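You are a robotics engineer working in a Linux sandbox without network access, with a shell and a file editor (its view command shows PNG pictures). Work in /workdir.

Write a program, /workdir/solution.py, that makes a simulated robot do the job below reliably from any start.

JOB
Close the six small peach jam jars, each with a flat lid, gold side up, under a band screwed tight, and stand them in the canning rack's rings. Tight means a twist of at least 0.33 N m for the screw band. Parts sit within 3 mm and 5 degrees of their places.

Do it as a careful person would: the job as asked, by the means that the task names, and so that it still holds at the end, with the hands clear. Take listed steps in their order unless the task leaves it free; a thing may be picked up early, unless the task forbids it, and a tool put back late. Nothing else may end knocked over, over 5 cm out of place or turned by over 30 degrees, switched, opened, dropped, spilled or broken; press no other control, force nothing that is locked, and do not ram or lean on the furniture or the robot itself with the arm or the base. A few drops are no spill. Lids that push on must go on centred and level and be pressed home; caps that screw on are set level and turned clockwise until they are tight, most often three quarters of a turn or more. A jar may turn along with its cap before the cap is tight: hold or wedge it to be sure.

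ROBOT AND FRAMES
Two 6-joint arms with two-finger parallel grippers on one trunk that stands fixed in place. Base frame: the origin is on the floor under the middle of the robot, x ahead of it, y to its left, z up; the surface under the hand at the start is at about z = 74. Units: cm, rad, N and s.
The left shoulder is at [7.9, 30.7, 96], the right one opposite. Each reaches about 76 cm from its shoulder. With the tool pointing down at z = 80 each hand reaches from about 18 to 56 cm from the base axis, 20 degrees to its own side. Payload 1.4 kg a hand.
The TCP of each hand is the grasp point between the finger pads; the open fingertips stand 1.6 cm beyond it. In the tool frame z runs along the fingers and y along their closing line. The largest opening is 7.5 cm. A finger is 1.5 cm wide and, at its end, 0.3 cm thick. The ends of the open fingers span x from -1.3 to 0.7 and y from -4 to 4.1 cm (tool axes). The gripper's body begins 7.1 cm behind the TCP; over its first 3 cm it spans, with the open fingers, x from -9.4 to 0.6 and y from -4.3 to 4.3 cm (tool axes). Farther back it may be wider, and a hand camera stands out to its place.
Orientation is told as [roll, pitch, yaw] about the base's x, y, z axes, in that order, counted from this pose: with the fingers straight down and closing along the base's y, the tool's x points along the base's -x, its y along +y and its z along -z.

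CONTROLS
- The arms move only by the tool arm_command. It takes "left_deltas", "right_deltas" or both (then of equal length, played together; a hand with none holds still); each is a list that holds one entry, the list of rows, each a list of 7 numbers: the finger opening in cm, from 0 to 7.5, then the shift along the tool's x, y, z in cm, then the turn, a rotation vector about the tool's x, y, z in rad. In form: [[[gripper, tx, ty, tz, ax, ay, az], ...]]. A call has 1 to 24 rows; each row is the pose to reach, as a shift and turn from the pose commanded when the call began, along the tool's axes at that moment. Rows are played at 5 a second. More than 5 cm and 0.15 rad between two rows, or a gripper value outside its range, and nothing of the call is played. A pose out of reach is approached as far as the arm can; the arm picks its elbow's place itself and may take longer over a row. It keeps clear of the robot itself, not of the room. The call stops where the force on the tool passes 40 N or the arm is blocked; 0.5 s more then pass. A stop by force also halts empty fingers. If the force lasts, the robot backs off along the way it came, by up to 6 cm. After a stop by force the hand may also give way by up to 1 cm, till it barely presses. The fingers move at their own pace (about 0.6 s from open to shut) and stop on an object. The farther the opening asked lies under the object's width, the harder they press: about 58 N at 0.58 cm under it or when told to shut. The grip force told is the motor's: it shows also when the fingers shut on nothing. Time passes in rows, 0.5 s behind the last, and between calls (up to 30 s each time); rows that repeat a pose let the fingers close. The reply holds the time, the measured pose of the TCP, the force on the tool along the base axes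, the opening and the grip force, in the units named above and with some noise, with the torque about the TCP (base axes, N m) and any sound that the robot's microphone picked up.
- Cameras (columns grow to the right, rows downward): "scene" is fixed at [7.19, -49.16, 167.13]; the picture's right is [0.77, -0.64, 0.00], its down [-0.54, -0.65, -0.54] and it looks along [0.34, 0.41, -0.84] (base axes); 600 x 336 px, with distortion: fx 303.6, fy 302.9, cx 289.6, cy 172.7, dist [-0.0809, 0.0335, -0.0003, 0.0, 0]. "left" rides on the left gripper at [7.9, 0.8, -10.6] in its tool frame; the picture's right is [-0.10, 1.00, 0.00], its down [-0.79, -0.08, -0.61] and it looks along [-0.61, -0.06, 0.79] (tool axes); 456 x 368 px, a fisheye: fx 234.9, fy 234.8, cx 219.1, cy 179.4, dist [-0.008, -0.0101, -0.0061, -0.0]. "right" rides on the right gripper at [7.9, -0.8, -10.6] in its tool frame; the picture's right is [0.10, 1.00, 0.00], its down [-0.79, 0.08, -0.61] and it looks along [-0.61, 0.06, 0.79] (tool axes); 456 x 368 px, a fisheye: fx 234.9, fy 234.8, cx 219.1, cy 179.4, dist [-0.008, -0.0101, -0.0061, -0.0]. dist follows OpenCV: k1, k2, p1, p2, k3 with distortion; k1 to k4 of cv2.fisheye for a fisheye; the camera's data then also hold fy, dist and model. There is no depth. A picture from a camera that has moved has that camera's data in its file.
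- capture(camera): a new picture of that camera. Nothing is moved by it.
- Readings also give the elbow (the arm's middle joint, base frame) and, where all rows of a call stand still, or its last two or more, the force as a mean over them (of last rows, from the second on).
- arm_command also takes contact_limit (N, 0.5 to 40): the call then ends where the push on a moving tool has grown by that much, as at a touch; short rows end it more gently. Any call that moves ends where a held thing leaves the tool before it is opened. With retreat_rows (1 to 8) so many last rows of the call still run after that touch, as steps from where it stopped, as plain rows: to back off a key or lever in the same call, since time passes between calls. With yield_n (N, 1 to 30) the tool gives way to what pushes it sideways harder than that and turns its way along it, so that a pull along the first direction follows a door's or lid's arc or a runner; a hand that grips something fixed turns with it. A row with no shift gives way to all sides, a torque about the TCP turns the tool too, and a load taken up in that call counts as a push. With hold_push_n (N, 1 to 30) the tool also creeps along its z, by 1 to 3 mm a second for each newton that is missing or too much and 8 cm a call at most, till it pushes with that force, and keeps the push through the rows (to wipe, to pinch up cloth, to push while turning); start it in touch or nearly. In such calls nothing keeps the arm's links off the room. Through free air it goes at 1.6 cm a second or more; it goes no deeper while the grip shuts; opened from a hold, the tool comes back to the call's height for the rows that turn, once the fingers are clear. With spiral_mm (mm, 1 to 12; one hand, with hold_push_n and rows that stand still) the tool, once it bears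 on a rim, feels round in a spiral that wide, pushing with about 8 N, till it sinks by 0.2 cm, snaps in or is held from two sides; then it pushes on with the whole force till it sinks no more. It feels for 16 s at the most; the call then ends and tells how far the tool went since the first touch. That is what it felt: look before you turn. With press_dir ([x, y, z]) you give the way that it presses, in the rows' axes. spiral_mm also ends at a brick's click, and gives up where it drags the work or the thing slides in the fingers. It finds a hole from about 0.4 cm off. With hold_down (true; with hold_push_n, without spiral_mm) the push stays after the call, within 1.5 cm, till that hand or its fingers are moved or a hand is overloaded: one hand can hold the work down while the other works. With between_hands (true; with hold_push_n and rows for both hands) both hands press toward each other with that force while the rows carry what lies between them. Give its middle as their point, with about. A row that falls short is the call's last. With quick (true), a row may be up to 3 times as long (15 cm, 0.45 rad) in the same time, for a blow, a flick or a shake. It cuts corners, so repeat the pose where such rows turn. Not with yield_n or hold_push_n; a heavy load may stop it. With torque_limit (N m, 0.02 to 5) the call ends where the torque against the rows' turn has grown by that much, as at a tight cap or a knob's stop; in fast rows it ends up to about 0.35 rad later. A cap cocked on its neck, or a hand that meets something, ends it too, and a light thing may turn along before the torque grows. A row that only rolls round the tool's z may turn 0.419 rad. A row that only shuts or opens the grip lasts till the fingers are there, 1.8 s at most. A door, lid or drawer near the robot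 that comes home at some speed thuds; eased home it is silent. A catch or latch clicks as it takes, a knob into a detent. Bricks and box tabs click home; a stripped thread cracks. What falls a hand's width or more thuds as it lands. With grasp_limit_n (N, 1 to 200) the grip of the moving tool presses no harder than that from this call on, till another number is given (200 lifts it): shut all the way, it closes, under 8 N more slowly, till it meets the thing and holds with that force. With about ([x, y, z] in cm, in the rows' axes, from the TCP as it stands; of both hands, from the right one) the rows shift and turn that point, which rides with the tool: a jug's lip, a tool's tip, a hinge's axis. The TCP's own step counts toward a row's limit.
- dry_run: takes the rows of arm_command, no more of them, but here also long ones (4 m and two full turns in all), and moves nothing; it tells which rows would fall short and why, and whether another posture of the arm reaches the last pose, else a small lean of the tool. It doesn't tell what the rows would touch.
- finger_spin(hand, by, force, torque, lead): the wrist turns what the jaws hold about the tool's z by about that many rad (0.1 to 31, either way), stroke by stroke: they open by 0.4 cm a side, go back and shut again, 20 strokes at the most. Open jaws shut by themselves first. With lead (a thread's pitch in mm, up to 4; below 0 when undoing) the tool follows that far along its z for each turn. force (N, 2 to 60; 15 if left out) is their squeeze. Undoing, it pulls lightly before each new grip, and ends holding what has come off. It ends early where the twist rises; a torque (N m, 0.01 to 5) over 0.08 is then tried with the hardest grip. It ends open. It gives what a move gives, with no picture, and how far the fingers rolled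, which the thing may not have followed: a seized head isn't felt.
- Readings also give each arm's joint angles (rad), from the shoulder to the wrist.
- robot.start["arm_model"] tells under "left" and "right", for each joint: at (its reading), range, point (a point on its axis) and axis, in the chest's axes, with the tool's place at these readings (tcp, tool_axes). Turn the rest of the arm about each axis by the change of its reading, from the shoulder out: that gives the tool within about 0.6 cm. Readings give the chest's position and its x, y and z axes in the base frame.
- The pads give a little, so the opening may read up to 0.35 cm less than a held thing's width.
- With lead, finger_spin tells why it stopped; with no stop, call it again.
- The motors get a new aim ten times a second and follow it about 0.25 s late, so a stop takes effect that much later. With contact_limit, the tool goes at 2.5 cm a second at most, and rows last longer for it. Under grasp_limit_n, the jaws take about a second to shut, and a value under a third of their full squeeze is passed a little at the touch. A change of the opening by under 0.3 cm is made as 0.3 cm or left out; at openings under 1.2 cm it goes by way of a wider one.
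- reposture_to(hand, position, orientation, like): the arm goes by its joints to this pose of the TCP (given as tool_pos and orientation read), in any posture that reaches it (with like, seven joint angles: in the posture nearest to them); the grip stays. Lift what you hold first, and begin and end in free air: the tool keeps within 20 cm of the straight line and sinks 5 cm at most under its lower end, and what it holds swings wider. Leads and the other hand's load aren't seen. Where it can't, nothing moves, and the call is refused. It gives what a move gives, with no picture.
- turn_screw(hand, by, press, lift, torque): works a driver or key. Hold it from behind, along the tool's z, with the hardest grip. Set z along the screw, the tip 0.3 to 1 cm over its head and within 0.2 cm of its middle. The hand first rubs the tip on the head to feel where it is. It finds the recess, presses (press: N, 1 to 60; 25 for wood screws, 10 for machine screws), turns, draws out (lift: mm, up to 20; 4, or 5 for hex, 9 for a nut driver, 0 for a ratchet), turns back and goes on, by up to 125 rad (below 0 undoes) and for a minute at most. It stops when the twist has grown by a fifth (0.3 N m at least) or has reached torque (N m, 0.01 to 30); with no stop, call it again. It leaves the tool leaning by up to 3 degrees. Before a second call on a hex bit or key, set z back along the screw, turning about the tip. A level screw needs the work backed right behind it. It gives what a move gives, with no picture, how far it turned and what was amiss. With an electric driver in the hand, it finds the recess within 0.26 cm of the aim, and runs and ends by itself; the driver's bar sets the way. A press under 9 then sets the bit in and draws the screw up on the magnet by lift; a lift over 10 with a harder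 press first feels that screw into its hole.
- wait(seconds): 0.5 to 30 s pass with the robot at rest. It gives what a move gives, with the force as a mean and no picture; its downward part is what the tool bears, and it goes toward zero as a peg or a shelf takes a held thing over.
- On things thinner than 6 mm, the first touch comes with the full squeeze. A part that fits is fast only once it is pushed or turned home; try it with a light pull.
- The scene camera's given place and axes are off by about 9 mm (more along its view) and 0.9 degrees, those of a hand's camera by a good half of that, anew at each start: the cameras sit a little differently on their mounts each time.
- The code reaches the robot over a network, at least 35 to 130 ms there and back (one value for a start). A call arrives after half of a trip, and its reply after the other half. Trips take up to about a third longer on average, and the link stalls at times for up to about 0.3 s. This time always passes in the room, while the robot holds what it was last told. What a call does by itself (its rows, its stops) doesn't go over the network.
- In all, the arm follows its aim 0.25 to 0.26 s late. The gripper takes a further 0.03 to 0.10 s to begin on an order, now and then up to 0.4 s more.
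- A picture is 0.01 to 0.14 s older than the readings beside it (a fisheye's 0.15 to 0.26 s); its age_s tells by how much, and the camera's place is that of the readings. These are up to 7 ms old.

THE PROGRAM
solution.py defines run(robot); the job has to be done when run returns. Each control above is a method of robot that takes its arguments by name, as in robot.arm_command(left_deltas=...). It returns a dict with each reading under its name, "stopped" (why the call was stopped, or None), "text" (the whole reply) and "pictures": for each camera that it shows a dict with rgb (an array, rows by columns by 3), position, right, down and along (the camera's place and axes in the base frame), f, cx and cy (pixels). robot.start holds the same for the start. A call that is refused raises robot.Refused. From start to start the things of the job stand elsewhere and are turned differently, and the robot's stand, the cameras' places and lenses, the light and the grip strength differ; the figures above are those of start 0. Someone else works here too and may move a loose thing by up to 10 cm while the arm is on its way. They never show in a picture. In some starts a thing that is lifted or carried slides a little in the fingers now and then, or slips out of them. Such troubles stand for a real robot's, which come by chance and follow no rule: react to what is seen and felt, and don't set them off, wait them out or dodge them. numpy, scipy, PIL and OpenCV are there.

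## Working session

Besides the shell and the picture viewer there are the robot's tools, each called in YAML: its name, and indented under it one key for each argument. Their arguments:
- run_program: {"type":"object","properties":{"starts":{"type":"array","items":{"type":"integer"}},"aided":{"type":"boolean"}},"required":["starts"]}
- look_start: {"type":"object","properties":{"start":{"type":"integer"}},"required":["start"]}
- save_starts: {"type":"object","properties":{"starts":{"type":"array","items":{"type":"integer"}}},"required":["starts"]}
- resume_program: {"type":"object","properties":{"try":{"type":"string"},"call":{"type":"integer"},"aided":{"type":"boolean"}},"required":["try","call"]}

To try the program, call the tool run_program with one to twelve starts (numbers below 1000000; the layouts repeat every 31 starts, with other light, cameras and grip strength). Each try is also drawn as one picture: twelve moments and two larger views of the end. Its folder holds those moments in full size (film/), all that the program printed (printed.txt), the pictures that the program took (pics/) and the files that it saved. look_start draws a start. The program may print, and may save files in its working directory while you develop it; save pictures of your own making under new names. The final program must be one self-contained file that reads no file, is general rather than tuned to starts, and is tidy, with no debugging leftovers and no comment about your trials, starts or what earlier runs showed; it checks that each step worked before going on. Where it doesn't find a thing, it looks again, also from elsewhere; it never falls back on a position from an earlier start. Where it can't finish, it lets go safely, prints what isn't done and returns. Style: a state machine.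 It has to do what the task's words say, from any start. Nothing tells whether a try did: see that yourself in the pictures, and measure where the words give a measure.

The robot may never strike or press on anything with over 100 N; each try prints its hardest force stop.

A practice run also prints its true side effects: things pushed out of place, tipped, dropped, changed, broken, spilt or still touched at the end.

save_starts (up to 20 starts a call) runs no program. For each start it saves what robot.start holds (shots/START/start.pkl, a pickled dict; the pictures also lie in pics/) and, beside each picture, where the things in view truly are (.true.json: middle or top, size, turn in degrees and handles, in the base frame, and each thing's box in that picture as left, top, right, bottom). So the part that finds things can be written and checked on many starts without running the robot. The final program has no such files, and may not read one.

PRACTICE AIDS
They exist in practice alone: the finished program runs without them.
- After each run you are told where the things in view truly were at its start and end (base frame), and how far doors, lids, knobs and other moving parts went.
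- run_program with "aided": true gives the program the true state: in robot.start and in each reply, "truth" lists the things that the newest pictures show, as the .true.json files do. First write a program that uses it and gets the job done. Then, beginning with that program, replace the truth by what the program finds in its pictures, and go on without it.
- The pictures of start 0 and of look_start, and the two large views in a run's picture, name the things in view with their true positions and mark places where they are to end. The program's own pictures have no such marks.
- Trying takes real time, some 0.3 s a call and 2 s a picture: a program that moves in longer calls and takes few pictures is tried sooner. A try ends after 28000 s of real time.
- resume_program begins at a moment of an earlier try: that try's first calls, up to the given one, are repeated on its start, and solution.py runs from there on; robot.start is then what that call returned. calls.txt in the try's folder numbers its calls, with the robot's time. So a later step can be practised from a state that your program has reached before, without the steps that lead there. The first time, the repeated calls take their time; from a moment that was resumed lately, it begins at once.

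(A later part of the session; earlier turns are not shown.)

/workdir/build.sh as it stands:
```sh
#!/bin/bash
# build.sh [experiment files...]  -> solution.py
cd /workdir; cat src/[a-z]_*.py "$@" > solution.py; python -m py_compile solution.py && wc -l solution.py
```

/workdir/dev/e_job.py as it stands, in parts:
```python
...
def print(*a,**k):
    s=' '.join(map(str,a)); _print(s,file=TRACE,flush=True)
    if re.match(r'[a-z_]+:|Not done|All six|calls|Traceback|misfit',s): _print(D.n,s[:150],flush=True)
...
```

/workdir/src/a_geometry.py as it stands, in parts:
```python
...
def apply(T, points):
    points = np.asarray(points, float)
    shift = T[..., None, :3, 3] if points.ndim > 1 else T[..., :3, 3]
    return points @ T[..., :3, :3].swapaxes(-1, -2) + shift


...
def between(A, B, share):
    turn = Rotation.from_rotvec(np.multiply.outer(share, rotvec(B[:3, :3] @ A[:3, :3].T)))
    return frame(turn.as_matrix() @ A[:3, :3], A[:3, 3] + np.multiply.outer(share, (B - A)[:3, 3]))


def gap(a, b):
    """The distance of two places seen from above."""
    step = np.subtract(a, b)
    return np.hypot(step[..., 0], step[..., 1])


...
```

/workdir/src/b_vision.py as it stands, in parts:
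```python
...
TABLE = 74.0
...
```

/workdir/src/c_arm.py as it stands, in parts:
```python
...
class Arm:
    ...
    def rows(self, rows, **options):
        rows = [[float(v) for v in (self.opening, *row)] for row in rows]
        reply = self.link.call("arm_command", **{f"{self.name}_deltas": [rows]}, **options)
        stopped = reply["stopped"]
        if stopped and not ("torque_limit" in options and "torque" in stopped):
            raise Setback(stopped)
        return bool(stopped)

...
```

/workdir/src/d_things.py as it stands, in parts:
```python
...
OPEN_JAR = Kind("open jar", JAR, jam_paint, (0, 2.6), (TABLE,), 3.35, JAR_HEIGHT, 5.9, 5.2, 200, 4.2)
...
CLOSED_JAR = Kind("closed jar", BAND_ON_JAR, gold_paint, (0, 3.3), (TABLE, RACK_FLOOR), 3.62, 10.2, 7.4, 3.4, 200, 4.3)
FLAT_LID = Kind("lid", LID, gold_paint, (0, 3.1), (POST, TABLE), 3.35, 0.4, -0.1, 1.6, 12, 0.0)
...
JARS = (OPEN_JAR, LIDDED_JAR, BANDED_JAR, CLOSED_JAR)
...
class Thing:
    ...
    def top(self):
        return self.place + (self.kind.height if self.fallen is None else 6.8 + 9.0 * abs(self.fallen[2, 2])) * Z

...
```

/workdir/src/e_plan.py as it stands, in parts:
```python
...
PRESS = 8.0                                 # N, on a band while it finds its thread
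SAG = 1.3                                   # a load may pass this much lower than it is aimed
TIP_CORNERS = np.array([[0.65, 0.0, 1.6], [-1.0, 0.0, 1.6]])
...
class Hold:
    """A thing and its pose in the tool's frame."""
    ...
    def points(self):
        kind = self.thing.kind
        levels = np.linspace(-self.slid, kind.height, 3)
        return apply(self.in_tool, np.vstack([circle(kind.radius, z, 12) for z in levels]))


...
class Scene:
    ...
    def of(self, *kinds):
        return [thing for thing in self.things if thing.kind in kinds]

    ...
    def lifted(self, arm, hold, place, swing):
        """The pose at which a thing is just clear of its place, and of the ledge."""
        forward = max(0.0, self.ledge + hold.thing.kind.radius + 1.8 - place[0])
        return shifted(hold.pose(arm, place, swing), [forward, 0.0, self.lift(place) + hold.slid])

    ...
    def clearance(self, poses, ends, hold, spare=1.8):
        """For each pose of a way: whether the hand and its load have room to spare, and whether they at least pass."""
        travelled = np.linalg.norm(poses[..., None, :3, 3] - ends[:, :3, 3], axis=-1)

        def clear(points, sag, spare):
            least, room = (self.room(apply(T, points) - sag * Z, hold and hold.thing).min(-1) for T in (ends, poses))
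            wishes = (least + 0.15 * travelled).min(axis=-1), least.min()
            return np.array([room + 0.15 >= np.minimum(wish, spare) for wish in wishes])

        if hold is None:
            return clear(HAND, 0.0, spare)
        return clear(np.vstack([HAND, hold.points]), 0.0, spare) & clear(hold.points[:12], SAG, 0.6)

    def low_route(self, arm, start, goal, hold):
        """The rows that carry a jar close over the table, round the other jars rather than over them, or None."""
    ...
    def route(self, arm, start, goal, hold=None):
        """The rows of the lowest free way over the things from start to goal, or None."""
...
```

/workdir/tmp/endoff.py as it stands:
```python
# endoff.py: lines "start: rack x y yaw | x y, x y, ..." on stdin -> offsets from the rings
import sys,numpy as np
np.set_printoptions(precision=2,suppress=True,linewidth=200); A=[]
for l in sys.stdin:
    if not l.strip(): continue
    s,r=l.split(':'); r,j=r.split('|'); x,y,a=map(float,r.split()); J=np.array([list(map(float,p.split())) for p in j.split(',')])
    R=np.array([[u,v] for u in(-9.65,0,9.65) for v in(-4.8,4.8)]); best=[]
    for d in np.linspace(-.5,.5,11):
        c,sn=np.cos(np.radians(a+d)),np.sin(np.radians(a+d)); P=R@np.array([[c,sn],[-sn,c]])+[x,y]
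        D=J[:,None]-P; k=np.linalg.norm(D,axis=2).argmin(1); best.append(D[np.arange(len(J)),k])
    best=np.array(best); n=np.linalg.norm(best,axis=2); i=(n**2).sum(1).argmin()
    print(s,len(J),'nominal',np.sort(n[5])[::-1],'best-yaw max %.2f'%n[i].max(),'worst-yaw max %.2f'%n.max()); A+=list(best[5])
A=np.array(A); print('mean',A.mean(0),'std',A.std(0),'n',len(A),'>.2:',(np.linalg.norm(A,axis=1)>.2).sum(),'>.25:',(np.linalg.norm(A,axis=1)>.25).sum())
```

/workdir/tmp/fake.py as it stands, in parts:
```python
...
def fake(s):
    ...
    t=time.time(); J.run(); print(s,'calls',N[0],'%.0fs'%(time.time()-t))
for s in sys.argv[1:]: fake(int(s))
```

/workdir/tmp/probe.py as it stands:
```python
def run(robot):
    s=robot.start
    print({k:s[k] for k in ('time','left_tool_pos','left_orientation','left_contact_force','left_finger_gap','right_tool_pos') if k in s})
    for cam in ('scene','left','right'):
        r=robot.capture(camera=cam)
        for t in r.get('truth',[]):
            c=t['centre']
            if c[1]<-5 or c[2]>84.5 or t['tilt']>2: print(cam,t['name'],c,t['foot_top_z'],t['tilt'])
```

```bash
cd /workdir && cat src/d_things.py src/f_survey.py
```

```text
# ---------------------------------------------------------------- finding the things

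BOARD, POST = TABLE + 1.0, TABLE + 1.8      # the tops of the lids' board and of its posts
LEDGE, LEDGE_LEVELS = 16.5, (80.0, 86.5)    # the plate that bears the arms may reach over the table
CELL = 0.4
AREA = np.stack(np.meshgrid(np.arange(10, 90, CELL), np.arange(-68, 86, CELL), [0.0], indexing="ij"), -1)[:, :, 0]


def jam_paint(picture):
    return ramp(picture.colour, 0.25, 0.45) * ramp(picture.redness, 0.36, 0.44)


def gold_paint(picture):
    return ramp(picture.colour, 0.24, 0.38) * ramp(picture.redness, 0.44, 0.38)


def brass_paint(picture):
    return ramp(picture.colour, 0.07, 0.2) * ramp(picture.redness, 0.5, 0.42)


@dataclass(eq=False)
class Kind:
    """How a sort of thing looks and how it is held."""
    name: str
    shape: Shape
    paint: object       # marks the pixels that have its colour
    painted: tuple      # the radii between which its top has that colour
    feet: tuple         # the levels on which it may stand
    radius: float
    height: float
    tip: float          # the fingertips' height over its foot when it is gripped
    hover: float        # the hand waits this far above that for a last look
    squeeze: float
    weight: float


OPEN_JAR = Kind("open jar", JAR, jam_paint, (0, 2.6), (TABLE,), 3.35, JAR_HEIGHT, 5.9, 5.2, 200, 4.2)
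LIDDED_JAR = Kind("jar with a lid", LID_ON_JAR, gold_paint, (0, 3.1), (TABLE,), 3.35, 10.0, 5.9, 5.4, 200, 4.2)
BANDED_JAR = Kind("jar with a loose band", LOOSE_ON_JAR, gold_paint, (0, 3.3), (), 3.62, 10.9, 8.9, 2.6, 200, 4.3)
CLOSED_JAR = Kind("closed jar", BAND_ON_JAR, gold_paint, (0, 3.3), (TABLE, RACK_FLOOR), 3.62, 10.2, 7.4, 3.4, 200, 4.3)
FLAT_LID = Kind("lid", LID, gold_paint, (0, 3.1), (POST, TABLE), 3.35, 0.4, -0.1, 1.6, 12, 0.0)
SCREW_BAND = Kind("band", BAND, brass_paint, (2.9, 3.6), (TABLE,), 3.62, BAND_HEIGHT, 0.35, 1.8, 40, 0.0)
JARS = (OPEN_JAR, LIDDED_JAR, BANDED_JAR, CLOSED_JAR)
KINDS = (*JARS, FLAT_LID, SCREW_BAND)


@dataclass(eq=False)
class Thing:
    kind: Kind
    place: np.ndarray           # the middle of its foot, or of what it covers when it has fallen over
    off: np.ndarray = None      # how far it was seen to stand from the middle of its ring
    fallen: np.ndarray = None   # its pose, if it lies on its side
    nudges: int = 0             # how often it has been moved in its ring
    troubles: int = 0

    @property
    def radius(self):
        return self.kind.radius if self.fallen is None else 5.6

    @property
    def top(self):
        return self.place + (self.kind.height if self.fallen is None else 6.8 + 9.0 * abs(self.fallen[2, 2])) * Z

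    @property
    def centred(self):
        """Whether it is near enough to its ring's middle to be left alone."""
        return self.off is not None and np.hypot(*self.off[:2]) < min(0.14 + 0.02 * self.nudges, 0.24)


def suggestions(picture, kind, foot):
    """The places where the picture's colours suggest a thing of this kind."""
    level = foot + kind.shape.outline[-1][0, 2]
    points = AREA + [0, 0, level]
    pixels = picture.project(points)
    near = np.linalg.norm(points - picture.pose[:3, 3], axis=-1) < 2.5 * (picture.pose[2, 3] - level)
    paint = (picture.sample(kind.paint(picture), pixels) - 0.5) * (picture.sees(pixels) & near)
    radius = np.hypot(*np.mgrid[-13:14, -13:14]) * CELL
    low, high = kind.painted
    own = (radius >= low) & (radius <= high)
    others = [zone / zone.sum() for zone in (abs(radius - high - 1.15) < 0.45, radius < low - 1.3) if zone.any()]
    score = cv2.filter2D(paint.astype(np.float32), -1, (own / own.sum() - np.mean(others, axis=0)).astype(np.float32))
    return AREA[(score > 0.35) & (score >= cv2.dilate(score, np.ones((9, 9), np.uint8)))] + [0, 0, foot]


def paint_share(picture, kind, place):
    """How much of the thing's top has its colour, or glares; None if it is not in view."""
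    pixels = picture.project(place + circle(kind.painted[1] - 0.4, kind.shape.outline[-1][0, 2], 24))
    seen = picture.sees(pixels)
    paint = np.maximum(kind.paint(picture), ramp(picture.bright, 1.08, 1.18))
    return picture.sample(paint, pixels)[seen].mean() if seen.mean() > 0.6 else None


def find_jam(picture, place):
    """A jar's place, mended sideways by the jam that shows through its glass; None if it is not about there."""
    side = np.cross([0, 0, 1], picture.pose[:3, 3] - place)
    side /= np.linalg.norm(side)
    steps, shifts = np.arange(-6.0, 6.01, 0.05), np.arange(-1.5, 1.51, 0.05)
    jam = ramp(picture.colour, 0.12, 0.32) * ramp(picture.redness, 0.34, 0.42) * ramp(picture.redness, 0.8, 0.65)
    across = place + steps[:, None, None] * side + np.outer(np.arange(3.0, 6.1, 0.5), [0, 0, 1])
    profile = picture.sample(jam, picture.project(across)).mean(axis=1)
    beyond = np.abs(steps - shifts[:, None]) - 3.1
    flanks = -beyond * np.exp(-(beyond / 0.8) ** 2)
    match = flanks @ profile / np.maximum(flanks, 0).sum(axis=1)
    return place + side * shifts[np.argmax(match)] if match.max() > 0.4 else None


def sight_things(picture):
    """What a picture may show: each a kind, a level, a place and a merit."""
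    for kind in KINDS:
        for foot in kind.feet:
            for place in suggestions(picture, kind, foot):
                fit = fit_shape(picture, kind.shape, upright(place), reach=5.0, height=0.02)
                if fit.support > 0.55 and fit.seen > 0.6:
                    nearness = 30 / np.linalg.norm(fit.place - picture.pose[:3, 3])
                    yield kind, foot, fit.place, (fit.support - 0.53) * fit.seen * nearness ** 2


def find_things(pictures, sightings):
    """The things on which the pictures agree, the surest first."""
    claims = []
    for kind, foot, place, _ in sightings:
        places, merits = zip(*[(p, m) for k, f, p, m in sightings if k is kind and f == foot and gap(p, place) < 1.2])
        claims.append((sum(merits), Thing(kind, np.r_[np.average(places, axis=0, weights=merits)[:2], foot])))
    things = []
    for merit, thing in sorted(claims, key=lambda claim: -claim[0]):
        if merit < 0.1 or any(gap(thing.place, other.place) < 5.5 for other in things):
            continue
        shares = [paint_share(p, thing.kind, thing.place) for p in pictures if gap(p.pose[:3, 3], thing.place) < 42]
        if thing.kind not in JARS or np.mean([share for share in shares if share is not None] or [1.0]) > 0.25:
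            things.append(thing)
    return things


def lying(place, heading, slope):
    """The pose of a jar on its side, with its middle over this place; its top may rest on something."""
    R = about("z", heading) @ about("y", np.pi / 2 - slope)
    return frame(R, [*(place - 4.9 * R[:, 2])[:2], TABLE + 3.1 * np.cos(slope)])


def fit_fallen(picture, jar, pose):
    """How well the jar, on its side at about this pose, fits the picture, and its exact pose.

    Its band tells which end is the top; so does the place that it fell from."""
    shape = CLOSED_ON_SIDE if jar.kind in JARS[2:] else OPEN_ON_SIDE
    fit = fit_shape(picture, shape, pose, reach=12.0, tilt=np.array([0.2, 0.08]))
    top, foot = (picture.sample(gold_paint(picture), picture.project(apply(fit.pose, circle(3.5, z, 24)[8:17])))
                 for z in (9.4, 1.0))
    away = (apply(fit.pose, 4.9 * Z) - (jar.place if jar.fallen is None else jar.fallen[:3, 3])) @ fit.pose[:3, 2]
    ends = 0.3 * np.mean(top - foot) if shape is CLOSED_ON_SIDE else 0.4 * min(np.sign(away), 0.0)
    return fit.support * min(1.0, 2 * fit.seen) + ends, fit.pose


def lay_down(jar, pose):
    jar.fallen, jar.place, jar.off = pose, np.r_[apply(pose, 4.9 * Z)[:2], TABLE], None
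    jar.kind = OPEN_JAR if jar.kind is LIDDED_JAR else jar.kind


def stands_near(pictures, kind, place):
    fits = (fit_shape(picture, kind.shape, upright(place), reach=14.0, height=0.4) for picture in pictures)
    return any(fit.support > 0.7 and fit.seen > 0.6 for fit in fits)


def find_fallen(pictures, jar, others):
    """The pose at which a missing jar lies on its side, or None: the pictures agree on jam where no jar stands."""
    points, votes, views = AREA + (TABLE + 3.4) * Z, 0.0, 0.3
    for picture in pictures:
        pixels = picture.project(points)
        seen = picture.sees(pixels) & (gap(points, picture.pose[:3, 3]) < 1.5 * (picture.pose[2, 3] - TABLE))
        votes, views = votes + seen * picture.sample(jam_paint(picture), pixels), views + seen
    blobs = gaussian_filter(votes / views, 2.0 / CELL) - gaussian_filter(votes / views, 5.0 / CELL)
    peaks = AREA[(blobs > 0.15) & (blobs >= cv2.dilate(blobs, np.ones((9, 9), np.uint8)))] + TABLE * Z
    for place in peaks[np.argsort(gap(peaks, jar.place))]:
        if any(gap(place, other.place) < 6.0 for other in others):
            continue
        shown = [picture for picture in pictures if picture.sees(picture.project(place + circle(5.0, 3.4, 8))).all()]
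        shown = sorted(shown, key=lambda picture: gap(picture.pose[:3, 3], place))[:3]
        guesses = [fit_fallen(picture, jar, lying(place, heading, slope))
                   for picture, heading, slope in product(shown, np.arange(0, 6.2, 0.3), (0.05, 0.5))]
        trials = [[fit_fallen(picture, jar, pose) for picture in shown]
                  for _, pose in sorted(guesses, key=lambda fit: -fit[0])[:8]]
        fits = max(trials, key=lambda fits: sum(merit for merit, _ in fits), default=[(0.0, None)])
        merit, pose = max(fits, key=lambda fit: fit[0])
        if merit > 0.6 and not stands_near(shown, jar.kind, place):
            return pose
    return None


def rack_holes(picture):
    found = find_holes(picture)
    return np.empty((0, 3)) if found is None else picture.on_plane(found[0], PLATE)


def hole_errors(rack, places):
    """How far each place lies from the nearest hole of a rack at this pose."""
    cells = apply(inverse(rack), places)[:, :2] / HOLE_PITCH + (HOLE_COUNT - 1) / 2
    return (cells - np.clip(np.round(cells), 0, HOLE_COUNT - 1)) * HOLE_PITCH @ rack[:3, :2].T


def is_astray(rack, holes):
    return len(holes) > 0 and np.mean(np.linalg.norm(hole_errors(rack, holes), axis=1) > 0.7) > 0.15


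def rack_shift(picture, rack, near):
    """How far the holes round a place appear from where they belong, or None if too few of them show."""
    places = dark_spots(picture)[1]
    errors = hole_errors(rack, places[np.linalg.norm(places - near, axis=1) < 13.0])
    errors = errors[np.linalg.norm(errors, axis=1) < 0.7]
    if len(errors) < 5:
        return None
    agreeing = errors[np.linalg.norm(errors - np.median(errors, axis=0), axis=1) < 0.2]
    return agreeing.mean(axis=0) if len(agreeing) >= max(5, 0.6 * len(errors)) else None


def find_rack(views):
    """The rack's pose from the holes seen in several views, or None."""
    holes = max(views, key=len)
    distances, nearest = cKDTree(holes).query(holes, 3)
    steps = (holes[nearest[:, 1:]] - holes[:, None])[distances[:, 1:] < 1.2 * HOLE_PITCH]
    R = rot([0, 0, np.angle(np.exp(4j * np.arctan2(steps[:, 1], steps[:, 0])).mean()) / 4])
    phase = np.angle(np.exp(2j * np.pi * (holes @ R)[:, :2] / HOLE_PITCH).mean(axis=0))
    grid = frame(R, R @ [*phase * HOLE_PITCH / (2 * np.pi), PLATE])
    rack = rack_in_grid(apply(inverse(grid), np.vstack(views)))
    return None if rack is None else grid @ rack


def find_ledge(picture):
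    """How far forward the plate under the arms reaches, from a picture taken above its edge, where it is darkest."""
    xs, ys = np.arange(12.0, 21.0, 0.1), picture.pose[1, 3] + np.arange(-16.0, 16.0)
    reaches = []
    for z in LEDGE_LEVELS:
        pixels = picture.project(np.stack(np.meshgrid(xs, ys, [z]), -1)[:, :, 0])
        bright = np.average(picture.sample(picture.bright, pixels), axis=0, weights=picture.sees(pixels) + 1e-6)
        reaches.append(xs[bright < 1.08 * bright.min()].max())
    return float(np.clip(min(reaches) + 0.4, LEDGE - 2, LEDGE + 2.2))


# ---------------------------------------------------------------- moving about and looking round

CLEAR = TABLE + 17.0                        # the hand is above everything from this height on
RACK_GUESSES = ((45, 8), (38, 8), (52, 8), (45, 22), (45, -6))
RACK_VIEWS = ((0.15, -0.7, 36), (0.3, -1.4, 32), (0.7, -0.6, 37), (0.8, 0.1, 35),      # lean, spin, distance
              (0.6, 0.9, 33), (0.3, 1.4, 34), (0.0, 0.6, 31), (0.1, 0.0, 29))
OVERVIEWS = {"left": ((-18, 30, 0.0), (-18, 40, 1.2), (6, -6, 0.0), (-2, 10, 1.2), (-2, 30, 1.2), (14, 30, 1.2),
                      (6, 40, 1.2), (-2, 30, -1.2), (-2, 50, -1.2), (-18, 50, -1.2)),   # x and y from the rack, spin
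             "right": ((-10, -40, -1.2), (-18, -40, 0.0), (-10, -30, 0.0), (-18, -10, 0.0), (0, -12, 1.2),
                       (-2, -30, 1.2), (-10, -40, 1.2))}


def view_of(arm, target, distance, lean=0.0, spin=0.0):
    """A pose in free air, near the one wished for, from which the camera sees the target."""
    heading = arm.chain.heading_to(target)
    for more in sorted(np.arange(-0.48, 0.9, 0.08), key=abs):
        R = tool_axes(heading, lean + more, spin)
        T = frame(R, target - R @ (SIGHT * distance + arm.mount[:3, 3]))
        T = raised(T, max(0.0, CLEAR - min(T[2, 3], apply(T, arm.mount[:3, 3])[2])))
        if arm.chain.reaches(T, margin=0.12) and arm.chain.bend(T) < 2.5 and arm.chain.distance_to(T[:3, 3]) > 21:
            return T
    return None


def try_to_go(scene, arm, goal):
    for find in [] if goal is None else [scene.route] if arm.hold is None else [scene.low_route, scene.route]:
        rows = find(arm, arm.pose, goal, arm.hold)
        if rows is not None:
            follow(arm, rows)
            return True
    return False


def follow(arm, rows):
    """Follow a way. Before a jar is raised over anything, make sure that it has not slid down on to the table."""
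    load, halts = 0.0 if arm.hold is None else arm.hold.thing.kind.weight, []
    if load:
        low = (rows @ arm.hold.in_tool)[:, 2, 3] < TABLE + 3.0
        halts = [n + 1 for n in np.flatnonzero(low[:-1] & ~low[1:] & arm.can_halt(rows[:-1], arm.hold)) if n > 3]
    for part in np.split(rows, halts):
        arm.play([*part, part[-1]], load=load)
        if arm.unburdened:
            raise Setback("the jar has slid down in the fingers")


def go(scene, arm, goal):
    if not try_to_go(scene, arm, goal):
        raise Setback(f"the {arm.name} arm finds no free way")


def home_of(arm):
    """Out of the other arm's way, high over its own side."""
    heading, place = (0.6, [28.0, 45.0]) if arm.name == "left" else (-0.9, [23.0, -52.0])
    return frame(tool_axes(heading, 0.2), [*place, CLEAR + 6])


def is_home(arm):
    return np.linalg.norm(arm.pose[:3, 3] - home_of(arm)[:3, 3]) < 2.0


def go_home(scene, arm):
    if not is_home(arm):
        go(scene, arm, home_of(arm))


def survey_rack(scene, arm):
    """Calibrate the arm on the rack's holes; returns the rack's pose as this arm knows it."""
    for x, y in RACK_GUESSES:
        if try_to_go(scene, arm, view_of(arm, np.array([x, y, PLATE]), 38, 0.3)):
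            holes = arm.note_rack(arm.look())
            if holes is not None:
                break
    else:
        raise Setback("the rack is not to be seen")
    for sweep in range(4):
        for lean, spin, distance in RACK_VIEWS:
            middle = (holes.min(axis=0) + holes.max(axis=0)) / 2
            if try_to_go(scene, arm, view_of(arm, middle, distance + 2 * sweep, lean, spin * (1 - 0.2 * sweep))):
                picture = arm.look()
                more = arm.note_rack(picture)
                holes = holes if more is None else np.vstack([holes, more])
        rack = arm.calibrate(picture) if len(arm.rack_views) >= 8 else None
        if rack is not None:
            return rack
    raise Setback(f"the {arm.name} arm could not be calibrated")


def calibrate_arms(scene, arms):
    """Calibrate both arms and give them one frame; returns the rack's pose in it."""
    racks = []
    for arm in arms:
        racks.append(survey_rack(scene, arm))
        go_home(scene, arm)
    if racks[0][:3, 0] @ racks[1][:3, 0] < 0:
        racks[1] = turned(racks[1], about("z", np.pi))
    rack = between(*racks, 0.5)
    for arm, own in zip(arms, racks):
        arm.chain.base = rack @ inverse(own) @ arm.chain.base
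    return rack


def measure_ledge(scene, arms):
    reaches = []
    for arm, y in zip(arms, (18.0, -8.0)):
        go(scene, arm, view_of(arm, np.array([26.0, y, TABLE]), 36))
        reaches.append(find_ledge(arm.look()))
        go_home(scene, arm)
    return max(reaches)


def overview(scene, arm, sweep):
    """Pictures of the arm's side of the table and of where missing jars were, from other sides in each sweep."""
    targets = [(np.array([max(scene.rack[0, 3] + x, 27.0), scene.rack[1, 3] + y, TABLE]), spin)
               for x, y, spin in OVERVIEWS[arm.name]]
    targets += [(jar.place + 4.0 * Z, 0.0) for jar in scene.lost if arm.chain.distance_to(jar.place) < 62]
    pictures = []
    for target, spin in targets:
        view = view_of(arm, target, 36, 0.0, (spin, -spin or 0.9, -0.9 * (spin == 0))[sweep])
        if view is not None and scene.allows(arm, view[None, None], margin=1.0)[0] and try_to_go(scene, arm, view):
            pictures.append(arm.look())
    go_home(scene, arm)
    return pictures
```

```bash
cd /workdir && grep -n "^SAG" src/*.py; sed -i 's/^SAG = 1.3      /DIP = 1.3      /; s/clear(hold.points\[:12\], SAG, 0.6)/clear(hold.points[:12], DIP, 0.6)/; s/def clear(points, sag, spare)/def clear(points, dip, spare)/; s/ - sag \* Z, hold and/ - dip * Z, hold and/' src/e_plan.py; ./build.sh; cat > tmp/dups.py <<'EOF'
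import ast,collections
t=ast.parse(open('/workdir/solution.py').read()); c=collections.Counter()
for n in t.body:
    if isinstance(n,(ast.FunctionDef,ast.ClassDef)): c[n.name]+=1
    if isinstance(n,ast.Assign):
        for x in ast.walk(n.targets[0]):
            if isinstance(x,ast.Name): c[x.id]+=1
print('defined twice:',[k for k,v in c.items() if v>1])
used=collections.Counter(x.id if isinstance(x,ast.Name) else x.attr for x in ast.walk(t) if isinstance(x,(ast.Name,ast.Attribute)) and isinstance(x.ctx,ast.Load))
print('unused:',[k for k in c if not used[k]],[m.name for n in t.body if isinstance(n,ast.ClassDef) for m in n.body if isinstance(m,ast.FunctionDef) and not used[m.name] and not m.name.startswith('__')])
print('unused imports:',[a.asname or a.name for n in t.body if isinstance(n,(ast.Import,ast.ImportFrom)) for a in n.names if not used[a.asname or a.name]])
print('long lines:',[i+1 for i,l in enumerate(open('/workdir/solution.py')) if len(l.rstrip('\n'))>120])
EOF
python3 tmp/dups.py; (timeout 500 python3 tmp/fake.py 13 0 1 2 3 5 & timeout 500 python3 tmp/fake.py 6 8 10 12 14 19; wait) | cut -c1-100 | sort | uniq -c | head -24
```

```text
src/a_geometry.py:102:SAG = np.radians([0.0, 0.035, 0.03, 0.3, 0.0, 0.0])             # give of the links, per N m
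src/e_plan.py:11:SAG = 1.3                                   # a load may pass this much lower than it is aimed
2339 solution.py
defined twice: []
unused: [] []
unused imports: []
long lines: []
      1 0 calls 912 6s
      1 1 calls 936 6s
      1 10 calls 940 10s
      1 12 calls 910 6s
      1 13 calls 1011 39s
      1 14 calls 1058 20s
      1 19 calls 931 10s
      1 2 calls 964 7s
      1 3 calls 942 6s
      1 5 calls 932 6s
      1 6 calls 961 7s
      1 8 calls 941 7s
     12 All six jars are closed tight and stand in the rack.
```

```bash
cd /workdir && cat > tmp/q.py <<'EOF'
src=open('tmp/fake.py').read().replace("for s in sys.argv[1:]: fake(int(s))","")
exec(src)
import io,contextlib
DIP=float(sys.argv[1]); ST=[]
_f=follow
def follow(arm,rows):
    h=arm.hold
    if h is not None and h.thing.kind in JARS and gap(rows[0][:3,3],rows[-1][:3,3])>10:
        sc=SC[0]; dense=np.vstack([between(A,B,np.linspace(0,1,4)) for A,B in zip(rows,rows[1:])])
        foot=apply(dense,h.points[:12]); z=foot[...,2].min(1); c=(dense@h.in_tool)[:,:3,3]
        over=[(z-t.top[2])[gap(c,t.place)<h.thing.kind.radius+t.radius+0.2] for t in sc.things if t is not h.thing]
        over=np.concatenate(over); ST.append((over.min() if len(over) else 9,z.max()-TABLE,z.mean()-TABLE))
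    _f(arm,rows)
SC=[None]; _j=job_of
def job_of(s):
    J,ok=_j(s); SC[0]=J.scene; return J,ok
with contextlib.redirect_stdout(io.StringIO()):
    for s in (0,1,2,3,5,6,8,10,12,13,14,19): fake(s)
ST=np.array(ST); print(DIP,len(ST),'least height over a thing',np.sort(ST[:,0])[:8],'peak>13:',(ST[:,1]>13).sum(),'mean height %.2f'%ST[:,2].mean())
EOF
python3 tmp/q.py 0 & python3 tmp/q.py 1.3; wait
```

```text
0.0 249 least height over a thing [1.31 1.64 1.73 1.73 1.75 1.75 1.75 1.75] peak>13: 0 mean height 5.76
1.3 249 least height over a thing [1.31 1.64 1.73 1.75 1.75 1.75 1.75 1.75] peak>13: 0 mean height 5.76
```

```bash
cd /workdir && cat > tmp/q.py <<'EOF'
exec(open('tmp/plan_sim.py').read().split("if __name__")[0])
J,_=job_of(13); sc=J.scene
jar=[t for t in sc.of(OPEN_JAR) if t.place[1]>60][0]; lids=sc.of(FLAT_LID)
lid=min(lids,key=lambda t:gap(t.place,np.array([35,-27.6,0]))); lid2=min(lids,key=lambda t:gap(t.place,np.array([45,-7.6,0])))
sc.things=[jar,lid,lid2]+[Thing(CLOSED_JAR,r) for r in sorted(sc.rings,key=lambda r:-r[0]-0.01*r[1])[:4]]
for DIP in (0.0,1.3):
  for dx in (-9.7,-10.3,-10.8):
    for lean,drop in ((1.05,-0.5),(1.05,-0.8),(1.2,-0.25)):
        hold=Hold(jar,lean); goal=np.r_[lid.place[:2]+[dx,-0.2],TABLE]
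        A,B=sc.lifted(J.left,hold,jar.place,0.0),sc.lifted(J.left,hold,goal,drop)
        rows=sc.low_route(J.left,A,B,hold); kind='low'
        if rows is None: rows=sc.route(J.left,A,B,hold); kind='high'
        if rows is None: print(DIP,dx,lean,None); continue
        dense=np.vstack([between(P,Q,np.linspace(0,1,6)) for P,Q in zip(rows,rows[1:])]); c=(dense@hold.in_tool)[:,:3,3]
        m=gap(c,lid.place)<6.7
        print(DIP,dx,lean,kind,'over lid: %.2f'%((c[m,2]-lid.top[2]).min() if m.any() else 9),'nearest %.1f'%gap(c,lid.place).min(),'peak %.1f'%(c[:,2].max()-TABLE))
EOF
python3 tmp/q.py
```

```text
0.0 -9.7 1.05 low over lid: 9.00 nearest 9.5 peak 12.5
0.0 -9.7 1.05 low over lid: 9.00 nearest 9.5 peak 12.5
0.0 -9.7 1.2 low over lid: 9.00 nearest 9.3 peak 12.5
0.0 -10.3 1.05 low over lid: 9.00 nearest 9.8 peak 12.5
0.0 -10.3 1.05 low over lid: 9.00 nearest 9.8 peak 12.5
0.0 -10.3 1.2 low over lid: 9.00 nearest 9.7 peak 12.5
0.0 -10.8 1.05 low over lid: 9.00 nearest 9.9 peak 12.5
0.0 -10.8 1.05 low over lid: 9.00 nearest 9.9 peak 12.5
0.0 -10.8 1.2 low over lid: 9.00 nearest 9.8 peak 12.5
1.3 -9.7 1.05 low over lid: 9.00 nearest 9.5 peak 12.5
1.3 -9.7 1.05 low over lid: 9.00 nearest 9.5 peak 12.5
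1.3 -9.7 1.2 low over lid: 9.00 nearest 9.3 peak 12.5
1.3 -10.3 1.05 low over lid: 9.00 nearest 9.8 peak 12.5
1.3 -10.3 1.05 low over lid: 9.00 nearest 9.8 peak 12.5
1.3 -10.3 1.2 low over lid: 9.00 nearest 9.7 peak 12.5
1.3 -10.8 1.05 low over lid: 9.00 nearest 9.9 peak 12.5
1.3 -10.8 1.05 low over lid: 9.00 nearest 9.9 peak 12.5
1.3 -10.8 1.2 low over lid: 9.00 nearest 9.8 peak 12.5
```

```bash
cd /workdir && sed -i 's/A,B=sc.lifted(J.left,hold,jar.place,0.0),/A,B=hold.pose(J.left,np.array([54,-14,78.5]),drop\/2),/' tmp/q.py && python3 tmp/q.py
```

```text
0.0 -9.7 1.05 low over lid: 1.80 nearest 2.7 peak 4.5
0.0 -9.7 1.05 low over lid: 1.80 nearest 2.7 peak 4.0
0.0 -9.7 1.2 low over lid: 0.80 nearest 2.7 peak 4.3
0.0 -10.3 1.05 low over lid: 1.12 nearest 3.6 peak 4.0
0.0 -10.3 1.05 low over lid: 1.80 nearest 3.6 peak 4.0
0.0 -10.3 1.2 low over lid: 0.80 nearest 3.6 peak 4.3
0.0 -10.8 1.05 low over lid: 0.85 nearest 3.6 peak 4.0
0.0 -10.8 1.05 low over lid: 1.80 nearest 3.6 peak 4.0
0.0 -10.8 1.2 low over lid: 0.80 nearest 3.6 peak 4.3
1.3 -9.7 1.05 low over lid: 1.80 nearest 2.7 peak 4.5
1.3 -9.7 1.05 low over lid: 1.80 nearest 2.7 peak 4.0
1.3 -9.7 1.2 low over lid: 1.80 nearest 2.7 peak 4.3
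1.3 -10.3 1.05 low over lid: 1.80 nearest 3.6 peak 4.0
1.3 -10.3 1.05 low over lid: 1.80 nearest 3.6 peak 4.0
1.3 -10.3 1.2 low over lid: 1.80 nearest 3.6 peak 4.3
1.3 -10.8 1.05 low over lid: 1.80 nearest 3.6 peak 4.0
1.3 -10.8 1.05 low over lid: 1.80 nearest 3.6 peak 4.0
1.3 -10.8 1.2 low over lid: 1.80 nearest 3.6 peak 4.3
```

```bash
cd /workdir; tar czf bak/$(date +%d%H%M).tgz src dev tmp/*.py; grep -lE "left the tool|slid" runs/0[2-5]*/printed.txt | cut -d/ -f2 | tr '\n' ' '; cat dev/cfg.json; ./build.sh dev/e_job.py; df -h /workdir | tail -1
```

```text
021_start3 025_start2 025_start3 027_start3 029_start12 029_start13 029_start18 029_start9 032_start12 042_start12 045_start12 045_start13 045_start18 048_start13 048_start37 049_start39 {"cache":false,"extra":true,"max_calls":1900,"max_setbacks":6}
2468 solution.py
/dev/vda        252G  6.7G   75G   9% /
```

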